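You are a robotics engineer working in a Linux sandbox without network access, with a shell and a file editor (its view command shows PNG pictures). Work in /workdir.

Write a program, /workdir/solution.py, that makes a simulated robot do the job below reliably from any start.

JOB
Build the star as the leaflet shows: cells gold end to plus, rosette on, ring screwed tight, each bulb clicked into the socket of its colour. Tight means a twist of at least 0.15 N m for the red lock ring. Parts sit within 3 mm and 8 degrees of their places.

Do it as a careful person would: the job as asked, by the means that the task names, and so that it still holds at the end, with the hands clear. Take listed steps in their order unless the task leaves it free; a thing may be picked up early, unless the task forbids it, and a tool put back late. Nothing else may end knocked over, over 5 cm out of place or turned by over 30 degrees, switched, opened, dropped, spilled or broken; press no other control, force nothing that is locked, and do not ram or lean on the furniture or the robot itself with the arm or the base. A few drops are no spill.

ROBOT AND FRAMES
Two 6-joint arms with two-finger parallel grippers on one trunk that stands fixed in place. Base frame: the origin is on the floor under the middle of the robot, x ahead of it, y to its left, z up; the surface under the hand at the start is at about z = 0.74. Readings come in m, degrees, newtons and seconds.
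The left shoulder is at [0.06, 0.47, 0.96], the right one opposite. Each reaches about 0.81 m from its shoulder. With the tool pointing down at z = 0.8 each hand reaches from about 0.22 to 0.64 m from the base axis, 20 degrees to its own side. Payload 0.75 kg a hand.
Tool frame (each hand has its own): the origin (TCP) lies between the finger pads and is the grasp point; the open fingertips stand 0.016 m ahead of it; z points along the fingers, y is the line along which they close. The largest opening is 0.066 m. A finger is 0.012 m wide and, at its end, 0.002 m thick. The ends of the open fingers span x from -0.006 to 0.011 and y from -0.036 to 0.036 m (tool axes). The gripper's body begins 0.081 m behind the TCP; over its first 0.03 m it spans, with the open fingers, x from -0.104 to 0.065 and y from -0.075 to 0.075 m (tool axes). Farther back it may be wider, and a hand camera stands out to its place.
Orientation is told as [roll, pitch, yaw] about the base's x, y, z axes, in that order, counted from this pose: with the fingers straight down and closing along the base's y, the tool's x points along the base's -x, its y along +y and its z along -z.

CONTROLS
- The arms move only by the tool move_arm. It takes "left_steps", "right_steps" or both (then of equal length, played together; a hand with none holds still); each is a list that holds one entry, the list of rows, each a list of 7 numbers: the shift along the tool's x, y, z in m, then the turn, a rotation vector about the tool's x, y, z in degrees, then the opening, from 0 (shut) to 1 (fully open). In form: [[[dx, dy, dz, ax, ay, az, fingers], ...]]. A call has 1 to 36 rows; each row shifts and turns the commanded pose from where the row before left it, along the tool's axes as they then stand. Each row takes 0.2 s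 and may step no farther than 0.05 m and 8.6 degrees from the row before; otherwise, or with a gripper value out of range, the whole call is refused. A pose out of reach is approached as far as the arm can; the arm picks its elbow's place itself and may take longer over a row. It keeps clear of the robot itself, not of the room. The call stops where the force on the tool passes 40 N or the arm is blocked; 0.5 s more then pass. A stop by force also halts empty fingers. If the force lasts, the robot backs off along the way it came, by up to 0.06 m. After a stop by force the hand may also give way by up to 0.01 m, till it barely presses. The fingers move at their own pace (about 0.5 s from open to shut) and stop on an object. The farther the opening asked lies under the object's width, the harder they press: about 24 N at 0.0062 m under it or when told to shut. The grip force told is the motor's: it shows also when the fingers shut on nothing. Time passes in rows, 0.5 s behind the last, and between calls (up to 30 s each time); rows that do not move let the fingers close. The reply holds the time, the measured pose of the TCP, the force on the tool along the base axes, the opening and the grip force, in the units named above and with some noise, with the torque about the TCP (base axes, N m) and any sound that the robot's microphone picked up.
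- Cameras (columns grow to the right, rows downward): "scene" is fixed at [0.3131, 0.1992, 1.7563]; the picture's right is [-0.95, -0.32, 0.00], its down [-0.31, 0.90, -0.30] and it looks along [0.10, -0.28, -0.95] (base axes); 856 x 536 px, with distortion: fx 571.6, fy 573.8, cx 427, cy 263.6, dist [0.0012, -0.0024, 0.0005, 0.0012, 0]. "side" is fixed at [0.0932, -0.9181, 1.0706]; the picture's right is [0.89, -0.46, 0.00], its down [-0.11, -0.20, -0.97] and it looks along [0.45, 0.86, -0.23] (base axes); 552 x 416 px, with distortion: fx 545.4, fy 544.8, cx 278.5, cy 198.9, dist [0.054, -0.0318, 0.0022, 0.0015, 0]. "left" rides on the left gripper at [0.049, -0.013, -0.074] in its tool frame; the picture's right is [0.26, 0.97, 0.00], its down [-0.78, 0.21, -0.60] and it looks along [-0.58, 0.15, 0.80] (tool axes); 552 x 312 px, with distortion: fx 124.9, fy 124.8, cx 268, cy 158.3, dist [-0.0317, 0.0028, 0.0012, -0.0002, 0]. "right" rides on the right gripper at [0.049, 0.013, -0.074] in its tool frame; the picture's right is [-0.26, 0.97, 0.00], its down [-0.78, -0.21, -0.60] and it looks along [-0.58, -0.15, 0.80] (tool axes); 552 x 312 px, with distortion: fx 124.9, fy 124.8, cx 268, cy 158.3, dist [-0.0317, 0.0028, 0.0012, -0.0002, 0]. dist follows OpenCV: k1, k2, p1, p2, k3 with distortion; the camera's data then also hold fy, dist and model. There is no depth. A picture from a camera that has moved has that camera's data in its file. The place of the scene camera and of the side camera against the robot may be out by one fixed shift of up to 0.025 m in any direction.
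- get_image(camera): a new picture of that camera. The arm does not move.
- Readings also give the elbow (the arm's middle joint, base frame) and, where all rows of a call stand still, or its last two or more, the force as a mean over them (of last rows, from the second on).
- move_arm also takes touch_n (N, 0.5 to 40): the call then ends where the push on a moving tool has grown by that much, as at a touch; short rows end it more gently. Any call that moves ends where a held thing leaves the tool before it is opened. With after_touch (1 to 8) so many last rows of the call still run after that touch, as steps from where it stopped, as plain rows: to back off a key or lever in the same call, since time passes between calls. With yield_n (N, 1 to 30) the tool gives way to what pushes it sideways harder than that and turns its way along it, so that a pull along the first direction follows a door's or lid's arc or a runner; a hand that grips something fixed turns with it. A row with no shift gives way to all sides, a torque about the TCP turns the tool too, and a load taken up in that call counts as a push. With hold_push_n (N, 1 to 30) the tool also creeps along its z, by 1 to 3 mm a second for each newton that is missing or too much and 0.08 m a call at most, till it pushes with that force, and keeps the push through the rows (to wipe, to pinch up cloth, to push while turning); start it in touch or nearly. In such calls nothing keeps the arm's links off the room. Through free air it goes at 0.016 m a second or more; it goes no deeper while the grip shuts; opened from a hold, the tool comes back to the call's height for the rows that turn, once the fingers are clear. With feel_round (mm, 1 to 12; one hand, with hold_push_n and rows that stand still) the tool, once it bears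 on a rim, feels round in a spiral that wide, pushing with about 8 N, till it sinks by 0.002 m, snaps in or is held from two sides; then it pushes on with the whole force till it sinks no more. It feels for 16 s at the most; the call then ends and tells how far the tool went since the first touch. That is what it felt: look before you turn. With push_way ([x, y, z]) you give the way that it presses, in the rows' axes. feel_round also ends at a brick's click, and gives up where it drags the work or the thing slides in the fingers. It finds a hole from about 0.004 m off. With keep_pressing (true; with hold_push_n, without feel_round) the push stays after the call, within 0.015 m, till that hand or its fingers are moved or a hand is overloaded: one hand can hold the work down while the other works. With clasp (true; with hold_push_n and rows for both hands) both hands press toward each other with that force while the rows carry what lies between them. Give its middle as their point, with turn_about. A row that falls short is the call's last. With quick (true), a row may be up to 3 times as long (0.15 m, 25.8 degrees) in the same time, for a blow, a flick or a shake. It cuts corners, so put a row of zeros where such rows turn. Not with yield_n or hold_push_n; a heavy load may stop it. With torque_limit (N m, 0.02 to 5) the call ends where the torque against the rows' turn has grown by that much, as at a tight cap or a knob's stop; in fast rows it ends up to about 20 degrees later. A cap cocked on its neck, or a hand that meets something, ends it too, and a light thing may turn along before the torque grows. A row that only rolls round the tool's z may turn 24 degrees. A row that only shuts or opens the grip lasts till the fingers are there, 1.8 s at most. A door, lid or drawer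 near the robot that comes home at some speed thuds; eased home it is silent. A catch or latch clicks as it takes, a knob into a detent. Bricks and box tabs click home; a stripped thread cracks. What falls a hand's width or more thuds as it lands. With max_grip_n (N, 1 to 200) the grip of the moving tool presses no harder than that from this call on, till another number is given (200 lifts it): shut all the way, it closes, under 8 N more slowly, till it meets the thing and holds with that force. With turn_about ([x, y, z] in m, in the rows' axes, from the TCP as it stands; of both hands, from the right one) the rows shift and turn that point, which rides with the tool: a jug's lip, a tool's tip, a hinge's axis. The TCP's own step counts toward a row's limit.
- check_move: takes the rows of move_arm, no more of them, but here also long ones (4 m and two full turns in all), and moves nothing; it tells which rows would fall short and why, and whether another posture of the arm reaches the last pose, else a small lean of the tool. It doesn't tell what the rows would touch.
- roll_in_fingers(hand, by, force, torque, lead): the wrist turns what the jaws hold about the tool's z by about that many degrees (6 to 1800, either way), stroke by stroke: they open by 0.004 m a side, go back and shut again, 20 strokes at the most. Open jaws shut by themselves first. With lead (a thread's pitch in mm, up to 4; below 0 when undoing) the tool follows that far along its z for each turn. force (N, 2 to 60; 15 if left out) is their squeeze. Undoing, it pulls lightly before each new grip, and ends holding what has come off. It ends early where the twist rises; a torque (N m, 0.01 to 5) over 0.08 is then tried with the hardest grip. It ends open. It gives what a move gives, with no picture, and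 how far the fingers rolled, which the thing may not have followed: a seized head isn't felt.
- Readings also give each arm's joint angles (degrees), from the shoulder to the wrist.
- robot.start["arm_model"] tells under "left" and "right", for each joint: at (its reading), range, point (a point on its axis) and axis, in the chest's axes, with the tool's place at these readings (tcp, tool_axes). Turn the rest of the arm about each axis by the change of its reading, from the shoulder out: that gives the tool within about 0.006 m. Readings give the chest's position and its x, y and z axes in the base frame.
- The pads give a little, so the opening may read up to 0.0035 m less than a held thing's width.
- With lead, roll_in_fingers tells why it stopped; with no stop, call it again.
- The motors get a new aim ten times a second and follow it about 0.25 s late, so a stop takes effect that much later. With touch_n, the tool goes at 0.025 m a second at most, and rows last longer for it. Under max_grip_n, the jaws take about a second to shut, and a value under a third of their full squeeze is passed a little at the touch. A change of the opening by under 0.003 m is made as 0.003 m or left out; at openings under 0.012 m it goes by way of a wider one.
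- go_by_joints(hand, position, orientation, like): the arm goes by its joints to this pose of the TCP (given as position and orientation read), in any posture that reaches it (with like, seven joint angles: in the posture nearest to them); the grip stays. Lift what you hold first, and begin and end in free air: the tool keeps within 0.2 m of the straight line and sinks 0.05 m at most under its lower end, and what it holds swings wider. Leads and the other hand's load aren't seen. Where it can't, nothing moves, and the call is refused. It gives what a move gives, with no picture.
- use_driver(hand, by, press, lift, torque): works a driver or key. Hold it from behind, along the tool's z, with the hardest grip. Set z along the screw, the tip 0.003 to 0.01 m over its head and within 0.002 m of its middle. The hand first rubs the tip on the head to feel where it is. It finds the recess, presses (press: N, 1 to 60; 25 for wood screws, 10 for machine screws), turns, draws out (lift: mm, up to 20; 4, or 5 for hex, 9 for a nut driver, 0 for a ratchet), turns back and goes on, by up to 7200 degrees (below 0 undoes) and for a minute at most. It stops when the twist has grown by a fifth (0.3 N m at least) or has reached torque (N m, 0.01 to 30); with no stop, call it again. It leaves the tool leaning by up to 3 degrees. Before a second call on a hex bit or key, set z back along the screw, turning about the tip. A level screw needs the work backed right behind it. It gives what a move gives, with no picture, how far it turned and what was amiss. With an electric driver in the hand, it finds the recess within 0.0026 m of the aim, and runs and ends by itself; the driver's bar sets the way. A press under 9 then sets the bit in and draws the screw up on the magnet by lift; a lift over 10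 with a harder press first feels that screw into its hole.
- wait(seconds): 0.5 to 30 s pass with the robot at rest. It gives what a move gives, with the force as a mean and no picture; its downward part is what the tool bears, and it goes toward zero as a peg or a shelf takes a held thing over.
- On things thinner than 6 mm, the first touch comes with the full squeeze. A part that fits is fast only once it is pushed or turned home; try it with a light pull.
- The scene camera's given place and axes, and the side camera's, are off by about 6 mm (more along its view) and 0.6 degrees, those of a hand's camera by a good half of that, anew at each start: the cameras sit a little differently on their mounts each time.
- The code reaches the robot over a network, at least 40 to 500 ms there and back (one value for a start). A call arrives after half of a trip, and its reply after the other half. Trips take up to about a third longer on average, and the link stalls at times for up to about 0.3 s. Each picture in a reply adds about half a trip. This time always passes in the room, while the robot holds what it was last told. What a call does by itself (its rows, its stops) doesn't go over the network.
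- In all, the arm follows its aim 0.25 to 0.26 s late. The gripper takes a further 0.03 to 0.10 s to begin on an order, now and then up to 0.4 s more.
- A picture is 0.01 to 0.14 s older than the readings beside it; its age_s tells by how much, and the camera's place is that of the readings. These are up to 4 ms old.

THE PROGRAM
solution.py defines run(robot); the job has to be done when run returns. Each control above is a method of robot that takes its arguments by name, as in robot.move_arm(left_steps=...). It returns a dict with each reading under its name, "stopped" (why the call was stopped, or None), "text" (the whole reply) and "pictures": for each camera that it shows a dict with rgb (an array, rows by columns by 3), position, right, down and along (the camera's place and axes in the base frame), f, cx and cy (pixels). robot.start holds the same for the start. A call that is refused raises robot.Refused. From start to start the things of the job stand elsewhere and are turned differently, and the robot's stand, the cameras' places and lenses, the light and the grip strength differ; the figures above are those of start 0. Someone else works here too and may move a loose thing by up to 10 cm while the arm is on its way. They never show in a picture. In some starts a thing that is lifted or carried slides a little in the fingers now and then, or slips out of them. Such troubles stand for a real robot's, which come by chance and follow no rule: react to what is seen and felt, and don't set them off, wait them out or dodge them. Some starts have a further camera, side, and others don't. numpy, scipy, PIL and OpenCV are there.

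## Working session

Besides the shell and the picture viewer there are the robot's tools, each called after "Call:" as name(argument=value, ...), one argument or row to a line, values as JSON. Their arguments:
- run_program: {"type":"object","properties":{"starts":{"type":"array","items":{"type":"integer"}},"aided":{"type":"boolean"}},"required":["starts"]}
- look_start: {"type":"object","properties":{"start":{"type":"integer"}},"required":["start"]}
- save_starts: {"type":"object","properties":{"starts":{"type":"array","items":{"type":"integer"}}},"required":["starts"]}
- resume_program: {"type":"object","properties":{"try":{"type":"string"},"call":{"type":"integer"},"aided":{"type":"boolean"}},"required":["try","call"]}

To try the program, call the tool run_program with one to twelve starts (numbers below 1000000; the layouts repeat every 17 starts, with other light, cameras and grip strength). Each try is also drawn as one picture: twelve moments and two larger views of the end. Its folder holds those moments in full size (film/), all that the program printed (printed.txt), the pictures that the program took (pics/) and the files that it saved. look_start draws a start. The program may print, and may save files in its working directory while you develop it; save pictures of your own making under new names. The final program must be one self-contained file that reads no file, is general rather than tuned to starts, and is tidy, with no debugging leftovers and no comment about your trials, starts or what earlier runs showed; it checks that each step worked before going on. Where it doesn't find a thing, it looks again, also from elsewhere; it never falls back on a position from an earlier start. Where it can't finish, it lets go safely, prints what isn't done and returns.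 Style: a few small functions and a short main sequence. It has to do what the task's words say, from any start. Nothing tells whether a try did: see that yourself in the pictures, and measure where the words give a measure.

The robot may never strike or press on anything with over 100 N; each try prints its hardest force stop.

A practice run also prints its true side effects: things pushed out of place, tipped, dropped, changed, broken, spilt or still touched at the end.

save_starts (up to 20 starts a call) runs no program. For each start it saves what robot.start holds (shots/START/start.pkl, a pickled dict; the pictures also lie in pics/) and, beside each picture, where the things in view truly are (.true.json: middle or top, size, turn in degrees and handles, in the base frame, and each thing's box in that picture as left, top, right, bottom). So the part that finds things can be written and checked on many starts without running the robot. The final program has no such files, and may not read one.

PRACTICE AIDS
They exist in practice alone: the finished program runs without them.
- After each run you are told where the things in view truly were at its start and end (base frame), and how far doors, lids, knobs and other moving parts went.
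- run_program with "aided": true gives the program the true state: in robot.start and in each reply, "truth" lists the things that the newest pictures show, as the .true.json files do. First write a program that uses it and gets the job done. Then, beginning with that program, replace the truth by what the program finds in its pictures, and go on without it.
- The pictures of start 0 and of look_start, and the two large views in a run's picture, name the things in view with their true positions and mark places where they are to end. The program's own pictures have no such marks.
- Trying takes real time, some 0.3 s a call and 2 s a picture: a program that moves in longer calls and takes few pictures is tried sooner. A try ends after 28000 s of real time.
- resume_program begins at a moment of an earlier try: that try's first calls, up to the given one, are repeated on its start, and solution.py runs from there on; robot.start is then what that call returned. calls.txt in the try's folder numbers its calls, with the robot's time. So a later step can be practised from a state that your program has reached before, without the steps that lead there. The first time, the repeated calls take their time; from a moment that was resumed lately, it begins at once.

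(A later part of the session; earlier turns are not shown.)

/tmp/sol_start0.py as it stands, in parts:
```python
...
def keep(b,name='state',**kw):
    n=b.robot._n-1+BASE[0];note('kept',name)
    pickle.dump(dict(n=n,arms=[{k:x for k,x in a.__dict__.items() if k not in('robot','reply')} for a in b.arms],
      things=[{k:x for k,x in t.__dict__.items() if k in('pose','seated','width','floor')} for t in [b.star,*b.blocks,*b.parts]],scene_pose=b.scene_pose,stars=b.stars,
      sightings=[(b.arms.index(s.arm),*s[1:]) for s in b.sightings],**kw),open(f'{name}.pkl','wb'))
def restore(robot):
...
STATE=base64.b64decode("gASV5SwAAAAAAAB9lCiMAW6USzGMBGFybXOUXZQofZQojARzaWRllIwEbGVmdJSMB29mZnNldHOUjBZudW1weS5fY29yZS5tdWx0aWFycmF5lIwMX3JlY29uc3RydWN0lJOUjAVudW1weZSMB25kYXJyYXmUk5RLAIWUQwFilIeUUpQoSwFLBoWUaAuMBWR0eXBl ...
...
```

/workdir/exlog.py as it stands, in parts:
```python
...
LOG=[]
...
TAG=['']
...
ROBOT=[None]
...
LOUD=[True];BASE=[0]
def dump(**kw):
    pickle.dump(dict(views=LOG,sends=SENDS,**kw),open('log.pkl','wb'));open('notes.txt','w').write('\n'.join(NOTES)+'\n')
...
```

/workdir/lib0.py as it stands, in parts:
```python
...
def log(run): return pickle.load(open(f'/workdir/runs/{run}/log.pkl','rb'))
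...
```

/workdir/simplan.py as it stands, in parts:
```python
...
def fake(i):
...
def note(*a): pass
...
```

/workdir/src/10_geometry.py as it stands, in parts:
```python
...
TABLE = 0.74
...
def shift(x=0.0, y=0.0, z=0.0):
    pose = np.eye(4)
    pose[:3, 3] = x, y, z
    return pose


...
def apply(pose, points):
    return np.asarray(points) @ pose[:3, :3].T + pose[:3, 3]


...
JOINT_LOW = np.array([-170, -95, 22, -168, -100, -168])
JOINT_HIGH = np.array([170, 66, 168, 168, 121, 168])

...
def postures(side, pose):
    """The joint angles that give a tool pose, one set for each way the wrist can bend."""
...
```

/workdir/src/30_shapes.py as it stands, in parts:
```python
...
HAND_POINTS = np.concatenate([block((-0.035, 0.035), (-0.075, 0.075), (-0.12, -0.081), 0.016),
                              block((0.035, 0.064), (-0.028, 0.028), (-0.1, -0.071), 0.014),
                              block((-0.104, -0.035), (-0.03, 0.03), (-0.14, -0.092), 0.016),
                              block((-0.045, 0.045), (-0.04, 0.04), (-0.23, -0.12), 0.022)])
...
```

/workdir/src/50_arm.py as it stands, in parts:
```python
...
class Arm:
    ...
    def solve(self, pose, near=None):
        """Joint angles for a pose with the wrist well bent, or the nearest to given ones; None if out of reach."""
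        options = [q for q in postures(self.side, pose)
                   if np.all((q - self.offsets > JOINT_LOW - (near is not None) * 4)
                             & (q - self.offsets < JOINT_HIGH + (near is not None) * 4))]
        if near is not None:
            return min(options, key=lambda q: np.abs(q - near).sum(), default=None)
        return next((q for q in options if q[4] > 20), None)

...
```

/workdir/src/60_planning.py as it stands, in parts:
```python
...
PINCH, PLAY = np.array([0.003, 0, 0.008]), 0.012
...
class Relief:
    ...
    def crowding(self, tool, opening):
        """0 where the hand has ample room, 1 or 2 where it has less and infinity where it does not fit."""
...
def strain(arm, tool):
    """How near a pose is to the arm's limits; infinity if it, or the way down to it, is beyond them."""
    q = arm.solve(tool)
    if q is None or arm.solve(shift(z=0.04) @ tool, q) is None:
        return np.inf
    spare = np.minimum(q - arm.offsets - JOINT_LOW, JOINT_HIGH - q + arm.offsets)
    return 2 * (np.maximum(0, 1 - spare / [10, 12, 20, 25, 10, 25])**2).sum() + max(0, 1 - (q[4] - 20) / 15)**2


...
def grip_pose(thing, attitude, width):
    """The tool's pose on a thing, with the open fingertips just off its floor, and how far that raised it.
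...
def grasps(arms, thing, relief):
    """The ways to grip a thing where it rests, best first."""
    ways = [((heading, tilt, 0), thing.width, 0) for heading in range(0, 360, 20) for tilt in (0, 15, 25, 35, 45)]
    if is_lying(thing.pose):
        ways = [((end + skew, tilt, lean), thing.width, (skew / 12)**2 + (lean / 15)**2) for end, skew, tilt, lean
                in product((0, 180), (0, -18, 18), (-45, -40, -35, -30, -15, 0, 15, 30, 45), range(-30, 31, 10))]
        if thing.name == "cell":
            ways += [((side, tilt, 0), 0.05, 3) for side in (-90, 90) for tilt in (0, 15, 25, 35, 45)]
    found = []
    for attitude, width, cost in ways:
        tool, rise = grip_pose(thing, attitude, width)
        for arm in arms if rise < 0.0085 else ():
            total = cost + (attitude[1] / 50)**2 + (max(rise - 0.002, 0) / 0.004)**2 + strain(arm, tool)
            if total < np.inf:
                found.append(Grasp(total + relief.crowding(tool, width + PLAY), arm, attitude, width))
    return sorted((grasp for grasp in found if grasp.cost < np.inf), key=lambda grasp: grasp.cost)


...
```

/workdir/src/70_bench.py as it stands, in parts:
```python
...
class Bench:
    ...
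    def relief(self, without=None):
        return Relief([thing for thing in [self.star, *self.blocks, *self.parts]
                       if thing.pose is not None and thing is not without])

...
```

```bash
cd /workdir && cat exlog.py exhelp.py mkres.py dev.py lib0.py simplan.py sends.py; ls; python3 -c "
import pickle
s=pickle.load(open('shots/0/start.pkl','rb'))
print(s.keys())
for j in s['arm_model']['left']['joints'] if 'joints' in s['arm_model']['left'] else s['arm_model']['left'].items(): print(j)
"
```

```text
import pickle,time
LOG=[]
np.set_printoptions(linewidth=200,suppress=True,precision=2)
_look=Arm.look
def look(self):
    v=_look(self)
    LOG.append(dict(h=self.side,pic=v.picture,pose=v.pose,tool=self.pose,read_q=self.read_q,n=self.robot._n,opening=self.reading('opening'),tag=TAG[0],cast=self.cast,by=__import__('sys')._getframe(1).f_code.co_name))
    return v
Arm.look=look
TAG=['']
NOTES=[]
ROBOT=[None]
def note(*a):
    s=f'[{getattr(ROBOT[0],"_n",0)-1+BASE[0]}] '+' '.join(str(x) for x in a);NOTES.append(s)
    if LOUD[0]: print(s)
LOUD=[True];BASE=[0]
def dump(**kw):
    pickle.dump(dict(views=LOG,sends=SENDS,**kw),open('log.pkl','wb'));open('notes.txt','w').write('\n'.join(NOTES)+'\n')
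def true(r,name): return [t for t in r['truth'] if t['name']==name]
def mm(step): return np.round(np.asarray(step)*[1e3,1e3,1e3,1,1,1],1)
SENDS=[]
_send=Arm.send
def send(self,aims,**o):
    r=dict(h=self.side,q0=self.read_q,aim0=self.aim,aims=np.array(aims),o=o,by=[f.name for f in __import__('traceback').extract_stack()[-4:-1]],n=self.robot._n-1+BASE[0],t0=self.reply['time'],opening=self.opening)
    d=_send(self,aims,**o);r.update(q1=self.read_q,t1=self.reply['time'],force=self.reading('force'),torque=self.reading('ft_torque'),stopped=self.reply.get('stopped'),offsets=self.offsets);SENDS.append(r);return d
Arm.send=send
_hop=Arm.hop
def hop(self,goal):
    r=dict(h=self.side,q0=self.read_q,aim0=self.aim,o={},by=[f.name for f in __import__('traceback').extract_stack()[-4:-1]],n=self.robot._n-1+BASE[0],t0=self.reply['time'],opening=self.opening)
    try: _hop(self,goal)
    finally: r.update(aims=np.array([self.aim]),q1=self.read_q,t1=self.reply['time'],force=self.reading('force'),torque=self.reading('ft_torque'),stopped=self.reply.get('stopped'),offsets=self.offsets);SENDS.append(r)
Arm.hop=hop
_scene=Bench.scene
def scene(self):
    v=_scene(self);LOG.append(dict(h='scene',pic=v.picture,pose=v.pose,n=self.robot._n,tag=TAG[0],by=__import__('sys')._getframe(1).f_code.co_name));return v
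Bench.scene=scene

def snap(robot,tag,cams=('side',)):
    for c in cams:
        try: LOG.append(dict(h=c,pic=robot.get_image(camera=c)['pictures'][c],tag=tag))
        except robot.Refused: pass
def err(a,T,pt=(0,0,0)): return np.round((apply(a.pose,pt)-apply(T,pt))*1e3,1)
def heard(a): return [l.replace('; the commanded pose is now the measured one','') for l in a.reply['text'].split('\n') if not l.startswith(('left','right','chest','time'))]
def keep(b,name='state',**kw):
    n=b.robot._n-1+BASE[0];note('kept',name)
    pickle.dump(dict(n=n,arms=[{k:x for k,x in a.__dict__.items() if k not in('robot','reply')} for a in b.arms],
      things=[{k:x for k,x in t.__dict__.items() if k in('pose','seated','width','floor')} for t in [b.star,*b.blocks,*b.parts]],scene_pose=b.scene_pose,stars=b.stars,
      sightings=[(b.arms.index(s.arm),*s[1:]) for s in b.sightings],**kw),open(f'{name}.pkl','wb'))
def restore(robot):
    S=pickle.loads(STATE);ROBOT[0]=robot;BASE[0]=S['n']
    class R:
        start=dict(robot.start,pictures={k:dict(position=[0,0,0],right=[1,0,0],down=[0,1,0],along=[0,0,1]) for k in('left','right','scene')})
    b=Bench(R);b.robot=robot
    for a,d in zip(b.arms,S['arms']): a.__dict__.update(d);a.robot=robot;a.reply=robot.start
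    for t,d in zip([b.star,*b.blocks,*b.parts],S['things']): t.__dict__.update(d)
    b.scene_pose,b.stars=S['scene_pose'],S['stars'];b.sightings=[Sighting(b.arms[s[0]],*s[1:]) for s in S['sightings']]
    return b,S
def residuals(b):
    r=np.array([mm(to_step(inv(s.arm.camera(forward(s.arm.side,s.read_q+s.arm.offsets))@s.seen)@b.stars[s.session])) for s in b.sightings])
    note('cal',len(r),'rms',np.sqrt((r**2).mean(0)),'max',np.abs(r).max(0),'z',round(b.stars[0][2,3]*1e3,1),[a.offsets.round(1) for a in b.arms])
"""mkres.py state.pkl|- exp.py : build solution.py for an experiment, with an embedded state if resumed"""
import sys,base64,glob,pickle
src=''.join(open(f).read() for f in sorted(glob.glob('src/[0-9]*.py')))
st='' if sys.argv[1]=='-' else base64.b64encode(open(sys.argv[1],'rb').read()).decode()
if st: print('resume at call',pickle.load(open(sys.argv[1],'rb'))['n'])
open('solution.py','w').write(src+open('exlog.py').read()+open('exhelp.py').read()+f'\nimport base64\nSTATE=base64.b64decode("{st}")\n'+open(sys.argv[2]).read())
compile(open('solution.py').read(),'solution.py','exec')
import glob,sys
for _f in sorted(glob.glob('/workdir/src/[0-9]*.py')): exec(compile(open(_f).read(),_f,'exec'))
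from lib0 import *
np.set_printoptions(linewidth=200,suppress=True,precision=2)
mm=lambda s:np.round(np.asarray(s)*[1e3,1e3,1e3,1,1,1],2)
def star_true(things):
    t=[t for t in things if t['name']=='star frame'][0]
    return shift(*t['centre'][:2],TABLE)@turn('z',t['yaw'])@shift(y=-.0151)
def overlay(view,items,s=4,box=None,reach=2):
    im=cv2.resize(view.picture['rgb'],None,fx=s,fy=s,interpolation=cv2.INTER_CUBIC);allu=[]
    for shape,pose in items:
        P,N,U,hit=find_edges(view,shape,pose,reach);u=view.project(apply(pose,P));allu.append(u[u[:,0]>-1e3])
        for a,b,h in zip(u,U,hit):
            if np.abs(a).max()<3000:
                cv2.circle(im,tuple(np.round((a+.5)*s-.5).astype(int).tolist()),1,(0,255,255) if h else (255,0,255),-1)
                if h: cv2.line(im,tuple(np.round((a+.5)*s-.5).astype(int).tolist()),tuple(np.round((b+.5)*s-.5).astype(int).tolist()),(0,255,255))
    if box is None: return im
    if len(box)==2:
        c=np.concatenate(allu);c=(c.min(0)+c.max(0))/2 if len(c) else np.array([276,156]);H,W=view.rgb.shape[:2]
        x=int(np.clip(c[0]-box[0]/2,0,W-box[0]));y=int(np.clip(c[1]-box[1]/2,0,H-box[1]));box=(x,y,x+box[0],y+box[1])
    return im[box[1]*s:box[3]*s,box[0]*s:box[2]*s]
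def mk(n): return make_bulb(n.split()[0]) if n.endswith('bulb') else {'penlight cell':lambda:make_cell(.04),'gold rosette':make_rosette,'red lock ring':make_ring}.get(n,lambda:None)()
def view(v): return View(v['pic'],v['pose'],white_of(v['pic'],v['pose'],v.get('cast')))
def ideal(side):
    a=Arm.__new__(Arm);a.side=side;a.offsets=np.zeros(6);return a
def offline(path):
    """a Bench from a kept state, without a robot"""
    S=pickle.load(open(path,'rb'));s=st(0)
    class R: start=s
    b=Bench(R)
    for a,d in zip(b.arms,S['arms']): a.__dict__.update(d)
    for t,d in zip([b.star,*b.blocks,*b.parts],S['things']): t.__dict__.update(d)
    b.scene_pose=S['scene_pose'];return b
import pickle,json,numpy as np,cv2
from PIL import Image
def st(i): return pickle.load(open(f'/workdir/shots/{i}/start.pkl','rb'))
def tr(i):
    out={}
    import glob
    L=[]
    for f in sorted(glob.glob(f'/workdir/shots/{i}/pics/*.true.json')):
        for t in json.load(open(f))['things']:
            if not any(u['name']==t['name'] and u['centre']==t['centre'] for u in L): L.append(t)
    return L
def save(a,n,s=1):
    if s!=1: a=cv2.resize(a,None,fx=s,fy=s,interpolation=cv2.INTER_CUBIC)
    Image.fromarray(a).save(f'/workdir/v/{n}.png')
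def log(run): return pickle.load(open(f'/workdir/runs/{run}/log.pkl','rb'))
def grid(ims,nc):
    ims=list(ims)
    while len(ims)%nc: ims.append(np.zeros_like(ims[0]))
    return np.vstack([np.hstack(ims[i:i+nc]) for i in range(0,len(ims),nc)])
def plot(series,w=330,h=260,title='',xr=None,yr=None):
    im=np.full((h,w,3),255,np.uint8)
    X=np.concatenate([np.asarray(s[0]) for s in series]);Y=np.concatenate([np.asarray(s[1]) for s in series])
    x0,x1=xr or (X.min(),X.max()+1e-9);y0,y1=yr or (Y.min(),Y.max()+1e-9)
    f=lambda x,y:(int(10+(x-x0)/(x1-x0)*(w-20)),int(h-10-(y-y0)/(y1-y0)*(h-30)))
    cv2.line(im,f(x0,0),f(x1,0),(200,200,200));cv2.line(im,f(0,y0),f(0,y1),(200,200,200))
    for s in series:
        pts=[f(x,y) for x,y in zip(s[0],s[1])]
        for p in pts: cv2.circle(im,p,2,s[2],-1)
        if len(s)>3: cv2.polylines(im,[np.array(pts)],False,s[2])
    cv2.putText(im,f'{title} x{x0:.1f}..{x1:.1f} y{y0:.2f}..{y1:.2f}',(3,13),0,.42,(0,0,0));cv2.rectangle(im,(0,0),(w-1,h-1),(0,0,0))
    return im
import sys,time
from dev import *
import dev
G=dev.__dict__
def fake(i):
    class R: start=st(0)
    b=Bench(R);T=tr(i);b.star.pose=star_true(T)
    for k in b.blocks:
        t=[t for t in T if t['name']==k.name]
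        if t: k.pose=shift(*t[0]['centre'][:2],TABLE)@turn('z',t[0]['yaw'])
    cells=[t for t in T if t['name']=='penlight cell']
    for p in b.parts:
        t=cells.pop() if p.name=='cell' else ([t for t in T if p.name in t['name']] or [None])[0]
        if t is None: t=dict(centre=[.6,.45,.746],yaw=0,tilt=95)
        c=t['centre']
        if p.bore: p.pose=shift(*c[:2],TABLE)
        elif p.name=='cell': p.pose=shift(*c)@turn('z',t['yaw'])@turn('y',90)
        elif t['tilt']==0: p.pose=shift(*c)
        else: p.pose=shift(*c[:2])@turn('z',t['yaw']+77)@p.rests[0]
    return b
OUT=[]
def note(*a): pass
G['note']=note;G['residuals']=lambda b:None
Bench.survey=Bench.calibrate=lambda self:None
def pick(b,p,g): g.arm.load=p;g.arm.g=g
def lay_down(b,a,rest): OUT.append(f'{a.load.name[:3]}>{a.side[0]}({rest[0,3]:.2f},{rest[1,3]:.2f})');a.load.pose=rest
def push_home(b,a):
    p=a.load;g=a.g;held=inv(grip_pose(p,g.attitude,g.width)[0])@p.pose
    c=placing(a,held,g.width,b.star.pose@p.seat,b.relief(p))[0];OUT.append(f'[{p.name[:3]} {a.side[0]}{g.attitude[1]} {g.cost:.0f}+{c:.0f}]'.replace(' ','_'))
def check_seat(b,p,v): p.seated=True;b.set_star(b.star.pose)
def grip(b,t,g): OUT.append(f'STAR {g.arm.side[0]}{g.attitude[:2]}');g.arm.read_q=g.arm.solve(grip_pose(t,g.attitude,g.width)[0])
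Arm.look=lambda s:None;Arm.follow=lambda s,p:None
G.update(pick=pick,lay_down=lay_down,push_home=push_home,check_seat=check_seat,grip=grip,release=lambda a:None)
if __name__=='__main__':
  ims=[]
  for i in map(int,sys.argv[1:]):
    b=fake(i);OUT.clear();t0=time.time();s0=b.star.pose
    try:
        slide_star(b);h=b.home;b.set_star(h);OUT.append(f'->({h[0,3]:.3f},{h[1,3]:.3f},{(bearing(h[:,0])+18-bearing(SHOULDER["right"]-h[:3,3])+36)%72-36:.0f}) blocks:{len(in_the_way(b.blocks,swept([h],.003)))} {time.time()-t0:.0f}s')
        white,*col=b.bulbs;col.sort(key=lambda u:-norm((b.star.pose@u.seat)[:3,3]-SHOULDER['right']))
        for p in [*b.cells,b.rosette,b.ring,white,*col]: install(b,p)
    except Trouble as t: OUT.append('TROUBLE '+str(t))
    print(i,f'{time.time()-t0:.0f}s',' '.join(OUT),flush=True)
import sys
from dev import *
L=log(sys.argv[1]);a,b=(int(x) for x in sys.argv[2:4]) if len(sys.argv)>2 else (0,10**6)
for s in L['sends']:
    if not a<=s['n']<=b: continue
    off=s['offsets']
    P=forward(s['h'],s['q1']+off);C=forward(s['h'],s['aims'][-1]+off)
    print(s['n'],s['h'][0],'/'.join(s['by'][-2:]),len(s['aims']),(apply(P,PINCH)*1e3).round(1),'cmd-',((apply(C,PINCH)-apply(P,PINCH))*1e3).round(1),'dq',(s['aims'][-1]-s['q1']).round(1),s['force'],(s['stopped'] or '')[:40],round(s['t1']-s['t0'],1))
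cal0.pkl
cal0.py
dev.py
e1.py
e10.py
e11.py
e12.py
e13.py
e14.py
e15.py
e16.py
e17.py
e18.py
e19.py
e2.py
e20.py
e3.py
e4.py
e5.py
e6.py
e7.py
e8.py
e9.py
exhelp.py
exlog.py
exparm.py
fing.py
kin.py
lay.py
lib0.py
mkres.py
pics
runs
sends.py
shots
simplan.py
solution.py
src
src_old1
src_old2
src_old3
start0
t.py
v
vis0.py
dict_keys(['stopped', 'text', 'time', 'left_position', 'left_orientation', 'left_force', 'left_ft_torque', 'left_opening', 'left_finger_force', 'left_joint angles', 'left_elbow', 'right_position', 'right_orientation', 'right_force', 'right_ft_torque', 'right_opening', 'right_finger_force', 'right_joint angles', 'right_elbow', 'chest position', 'chest axes', 'pictures', 'arm_model'])
('at', [52.73, 21.06, 0.0, 66.09, 0.14, 93.53, 52.56])
('range', [[-175.0, 175.0], [-104.0, 70.0], [0.0, 0.0], [2.0, 178.0], [-175.0, 175.0], [-105.0, 126.0], [-175.0, 175.0]])
('point', [[0.06, 0.47, -0.048], [0.06, 0.47, 0.0], [0.06, 0.47, 0.0], [0.1589, 0.34, 0.2586], [0.2799, 0.181, 0.2685], [0.3404, 0.1015, 0.2735], [0.3394, 0.1024, 0.1688]])
('axis', [[0.0, 0.0, -1.0], [0.7958, 0.6055, 0.0], [0.0, 0.0, 0.0], [0.7958, 0.6055, 0.0], [-0.6048, 0.7948, -0.0498], [0.7959, 0.6054, -0.0024], [0.009, -0.008, 0.9999]])
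('slides', [False, False, False, False, False, False, False])
('tcp', [0.3386, 0.1031, 0.0738])
('tool_axes', [[-1.0, 0.0023, 0.0083], [0.0024, 1.0, 0.0079], [-0.0082, 0.008, -0.9999]])
```

View /workdir/start0/pics/000_scene.png

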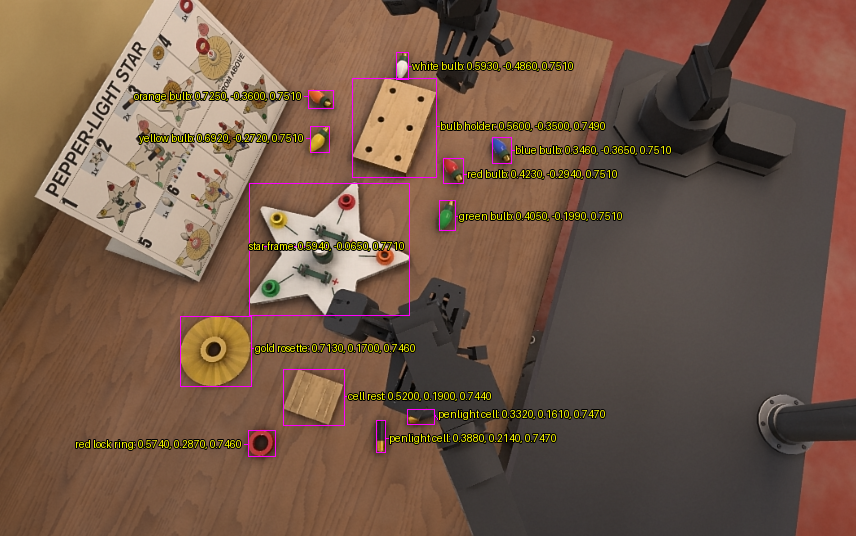

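```bash
cd /workdir && cat > t.py <<'E'
from simplan import *
b=fake(0)
p=b.rosette;rel=b.relief()
for tilt in (40,45,50,55,60):
  for h in (320,330,335,340,350):
    tool,_=grip_pose(p,(h,tilt,0),p.width)
    q=postures('left',tool);q2=postures('left',shift(z=.04)@tool)
    if q: print(tilt,h,q[0].round(0),q2[0].round(0) if q2 else None,rel.crowding(tool,p.width+PLAY), (apply(tool,HAND_POINTS)[:,2].min()-TABLE).round(3))
E
python3 t.py
```

```text
40 320 [-21.  72.  33. -20.  38.  30.] [-21.  67.  35. -18.  41.  29.] 1 0.039
40 330 [-23.  70.  38.  -8.  33.  11.] [-23.  65.  39.  -7.  36.  11.] 1 0.039
40 335 [-25.  69.  38.  -0.  32.   1.] [-25.  65.  40.  -0.  36.   1.] 1 0.039
40 340 [-26.  70.  38.   7.  33. -10.] [-26.  65.  39.   6.  36.  -9.] 1 0.039
40 350 [-28.  72.  34.  19.  37. -29.] [-28.  67.  35.  18.  40. -28.] 1 0.039
45 320 [-21.  68.  43. -29.  28.  40.] [-21.  64.  45. -27.  31.  37.] 1 0.03
45 330 [-23.  67.  47. -12.  22.  16.] [-23.  62.  48. -11.  26.  15.] 1 0.03
45 335 [-25.  66.  47.  -1.  22.   1.] [-25.  62.  49.  -1.  25.   1.] 1 0.03
45 340 [-26.  67.  47.  11.  22. -14.] [-26.  62.  48.  10.  25. -13.] 1 0.03
45 350 [-28.  68.  43.  28.  28. -39.] [-28.  63.  45.  26.  31. -36.] 1 0.03
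50 320 [-20.  67.  49. -44.  21.  55.] [-20.  62.  51. -40.  24.  50.] 1 0.021
50 330 [-23.  65.  53. -23.  13.  27.] [-23.  60.  55. -19.  16.  23.] 1 0.021
50 335 [-25.  65.  53.  -2.  12.   2.] [-25.  60.  55.  -1.  15.   1.] 1 0.021
50 340 [-26.  65.  53.  21.  13. -24.] [-26.  60.  55.  17.  16. -20.] 1 0.021
50 350 [-29.  66.  50.  44.  21. -54.] [-29.  62.  52.  39.  23. -49.] 1 0.021
55 320 [-20.  66.  54. -68.  17.  79.] [-20.  61.  56. -60.  19.  71.] 1 0.012
55 330 [-23.  64.  57. -59.   7.  63.] [-23.  59.  60. -42.   9.  45.] 1 0.012
55 335 [-25.  64.  58.  -7.   3.   7.] [-25.  59.  60.  -3.   6.   4.] 1 0.012
55 340 [-26.  64.  58.  57.   6. -60.] [-26.  59.  60.  38.   8. -42.] 1 0.012
55 350 [-29.  66.  54.  68.  17. -79.] [-29.  61.  57.  60.  18. -70.] 1 0.012
60 320 [-20.  66.  57. -96.  18. 107.] [-20.  61.  60. -87.  17.  97.] inf 0.003
60 330 [ -23.   64.   61. -130.    8.  133.] [ -23.   59.   63. -110.    7.  113.] inf 0.003
60 335 [ -25.   64.   61. -176.    6.  176.] [ -25.   59.   64. -172.    3.  172.] inf 0.003
60 340 [ -26.   64.   61.  134.    7. -137.] [ -26.   59.   63.  113.    6. -116.] inf 0.003
60 350 [ -29.   66.   58.   97.   17. -107.] [-29.  60.  60.  88.  17. -98.] inf 0.003
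```

```bash
cd /workdir && sed -i 's/JOINT_HIGH = np.array(\[170, 66, 168, 168, 121, 168\])/JOINT_HIGH = np.array([170, 69, 168, 168, 121, 168])/' src/10_geometry.py && sed -i 's/if q\[4\] > 20), None)/if q[4] > 12), None)/' src/50_arm.py && sed -i 's/for tilt in (0, 15, 25, 35, 45)\]$/for tilt in (0, 15, 25, 35, 45, 50)]/; s/max(0, 1 - (q\[4\] - 20) \/ 15)\*\*2/max(0, 1 - (q[4] - 20) \/ 15)**2/' src/60_planning.py && grep -n "45, 50" src/60_planning.py && time python3 simplan.py 0 1 2
cat > exrun.py <<'E'
_run=run
def run(robot):
    ROBOT[0]=robot;LOUD[0]=False
    try: _run(robot)
    finally: dump()
E
```

```text
81:    ways = [((heading, tilt, 0), thing.width, 0) for heading in range(0, 360, 20) for tilt in (0, 15, 25, 35, 45, 50)]
86:            ways += [((side, tilt, 0), 0.05, 3) for side in (-90, 90) for tilt in (0, 15, 25, 35, 45, 50)]
0 25s STAR r(60, 35) ->(0.405,0.010,-8) blocks:0 0s cel>l(0.25,-0.04) [cel_r30_3+2] [cel_l0_2+1] [ros_l45_4+1] [rin_l0_1+0] [whi_r-35_1+1] [gre_r45_3+3] yel>r(0.45,-0.20) [yel_r45_2+1] [blu_r-40_2+1] [red_r-35_1+1] ora>r(0.53,-0.52) [ora_r45_2+1]
1 23s whi>r(0.53,-0.40) ora>r(0.49,-0.52) STAR l(320, 25) ->(0.405,0.025,8) blocks:0 8s [cel_l0_2+1] [cel_l15_3+1] [ros_l15_1+0] [rin_l0_1+0] [whi_r45_2+1] [red_r-40_2+3] [yel_r-40_2+1] [ora_r-40_2+1] gre>r(0.53,-0.40) [gre_r45_2+1] blu>r(0.49,-0.40) [blu_r-40_2+1]
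2 10s STAR r(20, 25) ->(0.405,0.010,8) blocks:0 0s [cel_l-15_3+1] [cel_l-15_3+2] [ros_l25_2+0] [rin_l0_1+0] [whi_r-40_2+1] [gre_r-40_2+2] [blu_r-40_3+1] yel>r(0.49,-0.40) [yel_r-40_3+1] [ora_r-40_2+1] [red_r-40_2+1]
real	0m59.362s
user	0m59.246s
sys	0m0.282s
```

```bash
cd /workdir && df -h . | tail -1; du -sh runs; ls runs | tail -5; ls runs/032_start3 runs/030_start3 runs/030_start3/pics | head -60; sed -n 1,12p runs/030_start3/calls.txt | cut -c1-200; python3 -c "
from lib0 import *
L=log('030_start3');print([(v['h'],v.get('n')) for v in L['views']])"
```

```text
/dev/vda        252G  2.3G   79G   3% /
672M	runs
028_start3
029_start3
030_start3
031_start3
032_start3
runs/030_start3:
c0.pkl
c1.pkl
c2.pkl
calls.txt
film
film.png
h1.pkl
h2.pkl
log.pkl
notes.txt
pics
printed.txt
solution.py

runs/030_start3/pics:
158_side.json
158_side.png
161_left.json
161_left.png
165_left.json
165_left.png
166_side.json
166_side.png
169_left.json
169_left.png
173_left.json
173_left.png
179_left.json
179_left.png
181_left.json
181_left.png
186_left.json
186_left.png
187_side.json
187_side.png
190_left.json
190_left.png
193_left.json
193_left.png
199_left.json
199_left.png
202_left.json
202_left.png
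203_scene.json
203_scene.png
207_left.json
207_left.png
208_side.json
208_side.png
211_left.json
211_left.png
214_scene.json
214_scene.png

runs/032_start3:
calls.txt
film
film.png
log.pkl
1 5.5 s move_arm
2 6.3 s go_by_joints
3 6.4 s get_image
4 9.7 s move_arm
5 10.5 s go_by_joints
6 10.6 s get_image
7 10.8 s get_image
8 17.2 s move_arm
9 18.1 s go_by_joints
10 18.1 s get_image
11 22.9 s move_arm
12 23.7 s go_by_joints
[('left', 3), ('left', 7), ('side', None), ('left', 11), ('left', 14), ('left', 20), ('left', 22), ('left', 26), ('side', None), ('left', 30), ('left', 33), ('left', 39), ('left', 41), ('scene', 42), ('left', 46), ('side', None), ('left', 50), ('scene', 52)]
```

```bash
cd /workdir && cat > exrun.py <<'E'
_run=run;_attempt=attempt;_Bench=Bench;K=[0];SKIP=[0];TRUTH=[None]
def attempt(b,step,*parts):
    K[0]+=1
    if K[0]<SKIP[0]: return True
    TAG[0]=step.__name__+' '+' '.join(p.name for p in parts)
    keep(b,f'k{K[0]}',k=K[0],home=b.home);note('=====',K[0],TAG[0],'t',b.arms[0].reply['time'],b.arms[1].reply['time'])
    return _attempt(b,step,*parts)
def run(robot):
    global Bench
    ROBOT[0]=robot;LOUD[0]=False
    gi=robot.get_image
    def get_image(**k):
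        r=gi(**k);TR.append((robot._n,k['camera'],r.get('truth'),r['time']));return r
    robot.get_image=get_image
    if STATE:
        b,S=restore(robot);b.home=S['home'];SKIP[0]=S['k'];Bench=lambda r:b
    try: _run(robot)
    finally:
        for v in LOG: v['pic']=dict(v['pic'],rgb=cv2.imencode('.png',v['pic']['rgb'])[1])
        dump(truth=TR,base=BASE[0])
TR=[]
E
python3 - <<'E'
import re
s=open('/workdir/lib0.py').read()
s=s.replace("def log(run): return pickle.load(open(f'/workdir/runs/{run}/log.pkl','rb'))","""def log(run):
    L=pickle.load(open(f'/workdir/runs/{run}/log.pkl','rb'));T={t[0]:t for t in L.get('truth',[])}
    for v in L['views']:
        if v['pic']['rgb'].ndim<3: v['pic']['rgb']=cv2.imdecode(v['pic']['rgb'],1)
        if v.get('n') in T: v['truth'],v['time']=T[v['n']][2:4]
        if v.get('n') is not None: v['call']=v['n']-1+L.get('base',0)
    return L""")
open('/workdir/lib0.py','w').write(s)
E
python3 mkres.py - exrun.py
```

```text
(no output)
```

Call:
run_program(
  starts=[0,1,2,3],
  aided=true,
)

```text
start 0: the program crashed; ended at 5 s after 2 calls; force stops 0; side effects: none; picture: runs/033_start0/film.png
truly, at the start (base frame, m): star frame middle [0.594, -0.065, 0.771], turned 179.0 degrees; gold rosette middle [0.713, 0.17, 0.746], turned 95.0 degrees; green bulb middle [0.405, -0.199, 0.751], turned 11.0 degrees; white bulb middle [0.593, -0.486, 0.751], turned 21.0 degrees; red bulb middle [0.423, -0.294, 0.751], turned -116.0 degrees; orange bulb middle [0.725, -0.36, 0.751], turned -97.0 degrees; blue bulb middle [0.346, -0.365, 0.751], turned -121.0 degrees; yellow bulb middle [0.692, -0.272, 0.751], turned -1.0 degrees; penlight cell middle [0.332, 0.161, 0.747], turned 37.0 degrees; penlight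 cell middle [0.388, 0.214, 0.747], turned 108.0 degrees; red lock ring middle [0.574, 0.287, 0.746], turned 98.0 degrees; bulb holder middle [0.56, -0.35, 0.749], turned -90.0 degrees; cell rest middle [0.52, 0.19, 0.744], turned -90.0 degrees
truly, at the end (base frame, m): star frame middle [0.594, -0.065, 0.771], turned 179.0 degrees; gold rosette middle [0.713, 0.17, 0.746], turned 95.0 degrees; green bulb middle [0.405, -0.199, 0.751], turned 11.0 degrees; white bulb middle [0.593, -0.486, 0.751], turned 21.0 degrees; red bulb middle [0.423, -0.294, 0.751], turned -116.0 degrees; orange bulb middle [0.725, -0.36, 0.751], turned -97.0 degrees; blue bulb middle [0.346, -0.365, 0.751], turned -121.0 degrees; yellow bulb middle [0.692, -0.272, 0.751], turned -1.0 degrees; penlight cell middle [0.332, 0.161, 0.747], turned 37.0 degrees; penlight cell middle [0.388, 0.214, 0.747], turned 108.0 degrees; red lock ring middle [0.574, 0.287, 0.746], turned 98.0 degrees; bulb holder middle [0.56, -0.35, 0.749], turned -90.0 degrees
Traceback (most recent call last):
  File "solution.py", line 1482, in run
    try: _run(robot)
         ~~~~^^^^^^^
  File "solution.py", line 1394, in run
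    done = (attempt(bench, get_ready) and attempt(bench, slide_star)
            ~~~~~~~^^^^^^^^^^^^^^^^^^
  File "solution.py", line 1472, in attempt
    return _attempt(b,step,*parts)
  File "solution.py", line 1382, in attempt
    step(bench, *parts)
    ~~~~^^^^^^^^^^^^^^^
  File "solution.py", line 1373, in get_ready
    if not arm.find_mount():
           ~~~~~~~~~~~~~~^^
  File "solution.py", line 624, in find_mount
    view = self.look()
  File "solution.py", line 1408, in look
    v=_look(self)
  File "solution.py", line 617, in look
    picture = self.robot.get_image(camera=self.side)["pictures"][self.side]
              ~~~~~~~~~~~~~~~~~~~~^^^^^^^^^^^^^^^^^^
  File "solution.py", line 1478, in get_image
    r=gi(**k);TR.append((robot._n,k['camera'],r.get('truth'),r['time']));return r
                                                             ~^^^^^^^^
KeyError: 'time'

start 1: the program crashed; ended at 5 s after 2 calls; force stops 0; side effects: none; picture: runs/033_start1/film.png
truly, at the start (base frame, m): star frame middle [0.604, 0.086, 0.771], turned -82.0 degrees; gold rosette middle [0.676, 0.345, 0.746], turned -103.0 degrees; green bulb middle [0.644, -0.358, 0.751], turned 12.0 degrees; white bulb middle [0.33, -0.012, 0.751], turned 10.0 degrees; red bulb middle [0.34, -0.257, 0.751], turned -159.0 degrees; orange bulb middle [0.329, -0.12, 0.751], turned -93.0 degrees; blue bulb middle [0.625, -0.133, 0.751], turned -140.0 degrees; yellow bulb middle [0.444, -0.367, 0.751], turned 155.0 degrees; penlight cell middle [0.307, 0.244, 0.747], turned -173.0 degrees; penlight cell middle [0.431, 0.463, 0.747], turned 76.0 degrees; red lock ring middle [0.51, 0.51, 0.746], turned 63.0 degrees; bulb holder middle [0.51, -0.2, 0.749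], turned -90.0 degrees; cell rest middle [0.47, 0.34, 0.744], turned -90.0 degrees
truly, at the end (base frame, m): star frame middle [0.604, 0.086, 0.771], turned -82.0 degrees; gold rosette middle [0.676, 0.345, 0.746], turned -103.0 degrees; green bulb middle [0.644, -0.358, 0.751], turned 12.0 degrees; white bulb middle [0.33, -0.012, 0.751], turned 10.0 degrees; red bulb middle [0.34, -0.257, 0.751], turned -159.0 degrees; orange bulb middle [0.329, -0.12, 0.751], turned -93.0 degrees; blue bulb middle [0.625, -0.133, 0.751], turned -140.0 degrees; yellow bulb middle [0.444, -0.367, 0.751], turned 155.0 degrees; penlight cell middle [0.307, 0.244, 0.747], turned -173.0 degrees; penlight cell middle [0.431, 0.463, 0.747], turned 76.0 degrees; red lock ring middle [0.51, 0.51, 0.746], turned 63.0 degrees; bulb holder middle [0.51, -0.2, 0.749], turned -90.0 degrees; cell rest middle [0.47, 0.34, 0.744], turned -90.0 degrees
Traceback (most recent call last):
  File "solution.py", line 1482, in run
    try: _run(robot)
         ~~~~^^^^^^^
  File "solution.py", line 1394, in run
    done = (attempt(bench, get_ready) and attempt(bench, slide_star)
            ~~~~~~~^^^^^^^^^^^^^^^^^^
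  File "solution.py", line 1472, in attempt
    return _attempt(b,step,*parts)
  File "solution.py", line 1382, in attempt
    step(bench, *parts)
    ~~~~^^^^^^^^^^^^^^^
  File "solution.py", line 1373, in get_ready
    if not arm.find_mount():
           ~~~~~~~~~~~~~~^^
  File "solution.py", line 624, in find_mount
    view = self.look()
  File "solution.py", line 1408, in look
    v=_look(self)
  File "solution.py", line 617, in look
    picture = self.robot.get_image(camera=self.side)["pictures"][self.side]
              ~~~~~~~~~~~~~~~~~~~~^^^^^^^^^^^^^^^^^^
  File "solution.py", line 1478, in get_image
    r=gi(**k);TR.append((robot._n,k['camera'],r.get('truth'),r['time']));return r
                                                             ~^^^^^^^^
KeyError: 'time'

start 2: the program crashed; ended at 4 s after 2 calls; force stops 0; side effects: none; picture: runs/033_start2/film.png
truly, at the start (base frame, m): star frame middle [0.528, -0.041, 0.771], turned 180.0 degrees; gold rosette middle [0.661, 0.193, 0.746], turned -178.0 degrees; green bulb middle [0.599, -0.23, 0.751], turned 163.0 degrees; white bulb middle [0.677, -0.239, 0.751], turned 96.0 degrees; red bulb middle [0.328, -0.367, 0.751], turned -58.0 degrees; orange bulb middle [0.396, -0.236, 0.751], turned -145.0 degrees; blue bulb middle [0.298, -0.248, 0.751], turned 14.0 degrees; yellow bulb middle [0.634, -0.343, 0.751], turned -95.0 degrees; penlight cell middle [0.28, 0.167, 0.747], turned -33.0 degrees; penlight cell middle [0.496, 0.155, 0.753], turned -98.0 degrees; red lock ring middle [0.561, 0.36, 0.746], turned -111.0 degrees; cell rest middle [0.473, 0.159, 0.744], turned -98.0 degrees
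truly, at the end (base frame, m): star frame middle [0.528, -0.041, 0.771], turned 180.0 degrees; gold rosette middle [0.661, 0.193, 0.746], turned -178.0 degrees; green bulb middle [0.599, -0.23, 0.751], turned 163.0 degrees; white bulb middle [0.677, -0.239, 0.751], turned 96.0 degrees; red bulb middle [0.328, -0.367, 0.751], turned -58.0 degrees; orange bulb middle [0.396, -0.236, 0.751], turned -145.0 degrees; blue bulb middle [0.298, -0.248, 0.751], turned 14.0 degrees; yellow bulb middle [0.634, -0.343, 0.751], turned -95.0 degrees; penlight cell middle [0.28, 0.167, 0.747], turned -33.0 degrees; penlight cell middle [0.496, 0.155, 0.753], turned -98.0 degrees; red lock ring middle [0.561, 0.36, 0.746], turned -111.0 degrees
Traceback (most recent call last):
  File "solution.py", line 1482, in run
    try: _run(robot)
         ~~~~^^^^^^^
  File "solution.py", line 1394, in run
    done = (attempt(bench, get_ready) and attempt(bench, slide_star)
            ~~~~~~~^^^^^^^^^^^^^^^^^^
  File "solution.py", line 1472, in attempt
    return _attempt(b,step,*parts)
  File "solution.py", line 1382, in attempt
    step(bench, *parts)
    ~~~~^^^^^^^^^^^^^^^
  File "solution.py", line 1373, in get_ready
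    if not arm.find_mount():
           ~~~~~~~~~~~~~~^^
  File "solution.py", line 624, in find_mount
    view = self.look()
  File "solution.py", line 1408, in look
    v=_look(self)
  File "solution.py", line 617, in look
    picture = self.robot.get_image(camera=self.side)["pictures"][self.side]
              ~~~~~~~~~~~~~~~~~~~~^^^^^^^^^^^^^^^^^^
  File "solution.py", line 1478, in get_image
    r=gi(**k);TR.append((robot._n,k['camera'],r.get('truth'),r['time']));return r
                                                             ~^^^^^^^^
KeyError: 'time'

start 3: the program crashed; ended at 5 s after 2 calls; force stops 0; side effects: none; picture: runs/033_start3/film.png
truly, at the start (base frame, m): star frame middle [0.461, -0.05, 0.771], turned 173.0 degrees; gold rosette middle [0.699, 0.26, 0.746], turned 61.0 degrees; green bulb middle [0.358, -0.336, 0.751], turned 20.0 degrees; white bulb middle [0.655, -0.263, 0.751], turned -73.0 degrees; red bulb middle [0.318, -0.426, 0.751], turned -65.0 degrees; orange bulb middle [0.635, -0.356, 0.751], turned -164.0 degrees; blue bulb middle [0.472, -0.518, 0.751], turned 113.0 degrees; yellow bulb middle [0.419, -0.352, 0.751], turned 169.0 degrees; penlight cell middle [0.363, 0.227, 0.747], turned 113.0 degrees; penlight cell middle [0.457, 0.185, 0.753], turned -122.0 degrees; red lock ring middle [0.504, 0.316, 0.746], turned 176.0 degrees; bulb holder middle [0.51, -0.35, 0.749], turned -90.0 degrees; cell rest middle [0.437, 0.197, 0.744], turned -122.0 degrees
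truly, at the end (base frame, m): star frame middle [0.461, -0.05, 0.771], turned 173.0 degrees; gold rosette middle [0.699, 0.26, 0.746], turned 61.0 degrees; green bulb middle [0.358, -0.336, 0.751], turned 20.0 degrees; white bulb middle [0.655, -0.263, 0.751], turned -73.0 degrees; red bulb middle [0.318, -0.426, 0.751], turned -65.0 degrees; orange bulb middle [0.635, -0.356, 0.751], turned -164.0 degrees; blue bulb middle [0.472, -0.518, 0.751], turned 113.0 degrees; yellow bulb middle [0.419, -0.352, 0.751], turned 169.0 degrees; penlight cell middle [0.363, 0.227, 0.747], turned 113.0 degrees; penlight cell middle [0.457, 0.185, 0.753], turned -122.0 degrees; red lock ring middle [0.504, 0.316, 0.746], turned 176.0 degrees; bulb holder middle [0.51, -0.35, 0.749], turned -90.0 degrees
Traceback (most recent call last):
  File "solution.py", line 1482, in run
    try: _run(robot)
         ~~~~^^^^^^^
  File "solution.py", line 1394, in run
    done = (attempt(bench, get_ready) and attempt(bench, slide_star)
            ~~~~~~~^^^^^^^^^^^^^^^^^^
  File "solution.py", line 1472, in attempt
    return _attempt(b,step,*parts)
  File "solution.py", line 1382, in attempt
    step(bench, *parts)
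    ~~~~^^^^^^^^^^^^^^^
  File "solution.py", line 1373, in get_ready
    if not arm.find_mount():
           ~~~~~~~~~~~~~~^^
  File "solution.py", line 624, in find_mount
    view = self.look()
  File "solution.py", line 1408, in look
    v=_look(self)
  File "solution.py", line 617, in look
    picture = self.robot.get_image(camera=self.side)["pictures"][self.side]
              ~~~~~~~~~~~~~~~~~~~~^^^^^^^^^^^^^^^^^^
  File "solution.py", line 1478, in get_image
    r=gi(**k);TR.append((robot._n,k['camera'],r.get('truth'),r['time']));return r
                                                             ~^^^^^^^^
KeyError: 'time'
```

```bash
cd /workdir && sed -i "s/r.get('truth'),r\['time'\]/r.get('truth'),r.get('time')/" exrun.py && python3 mkres.py - exrun.py
```

```text
(no output)
```

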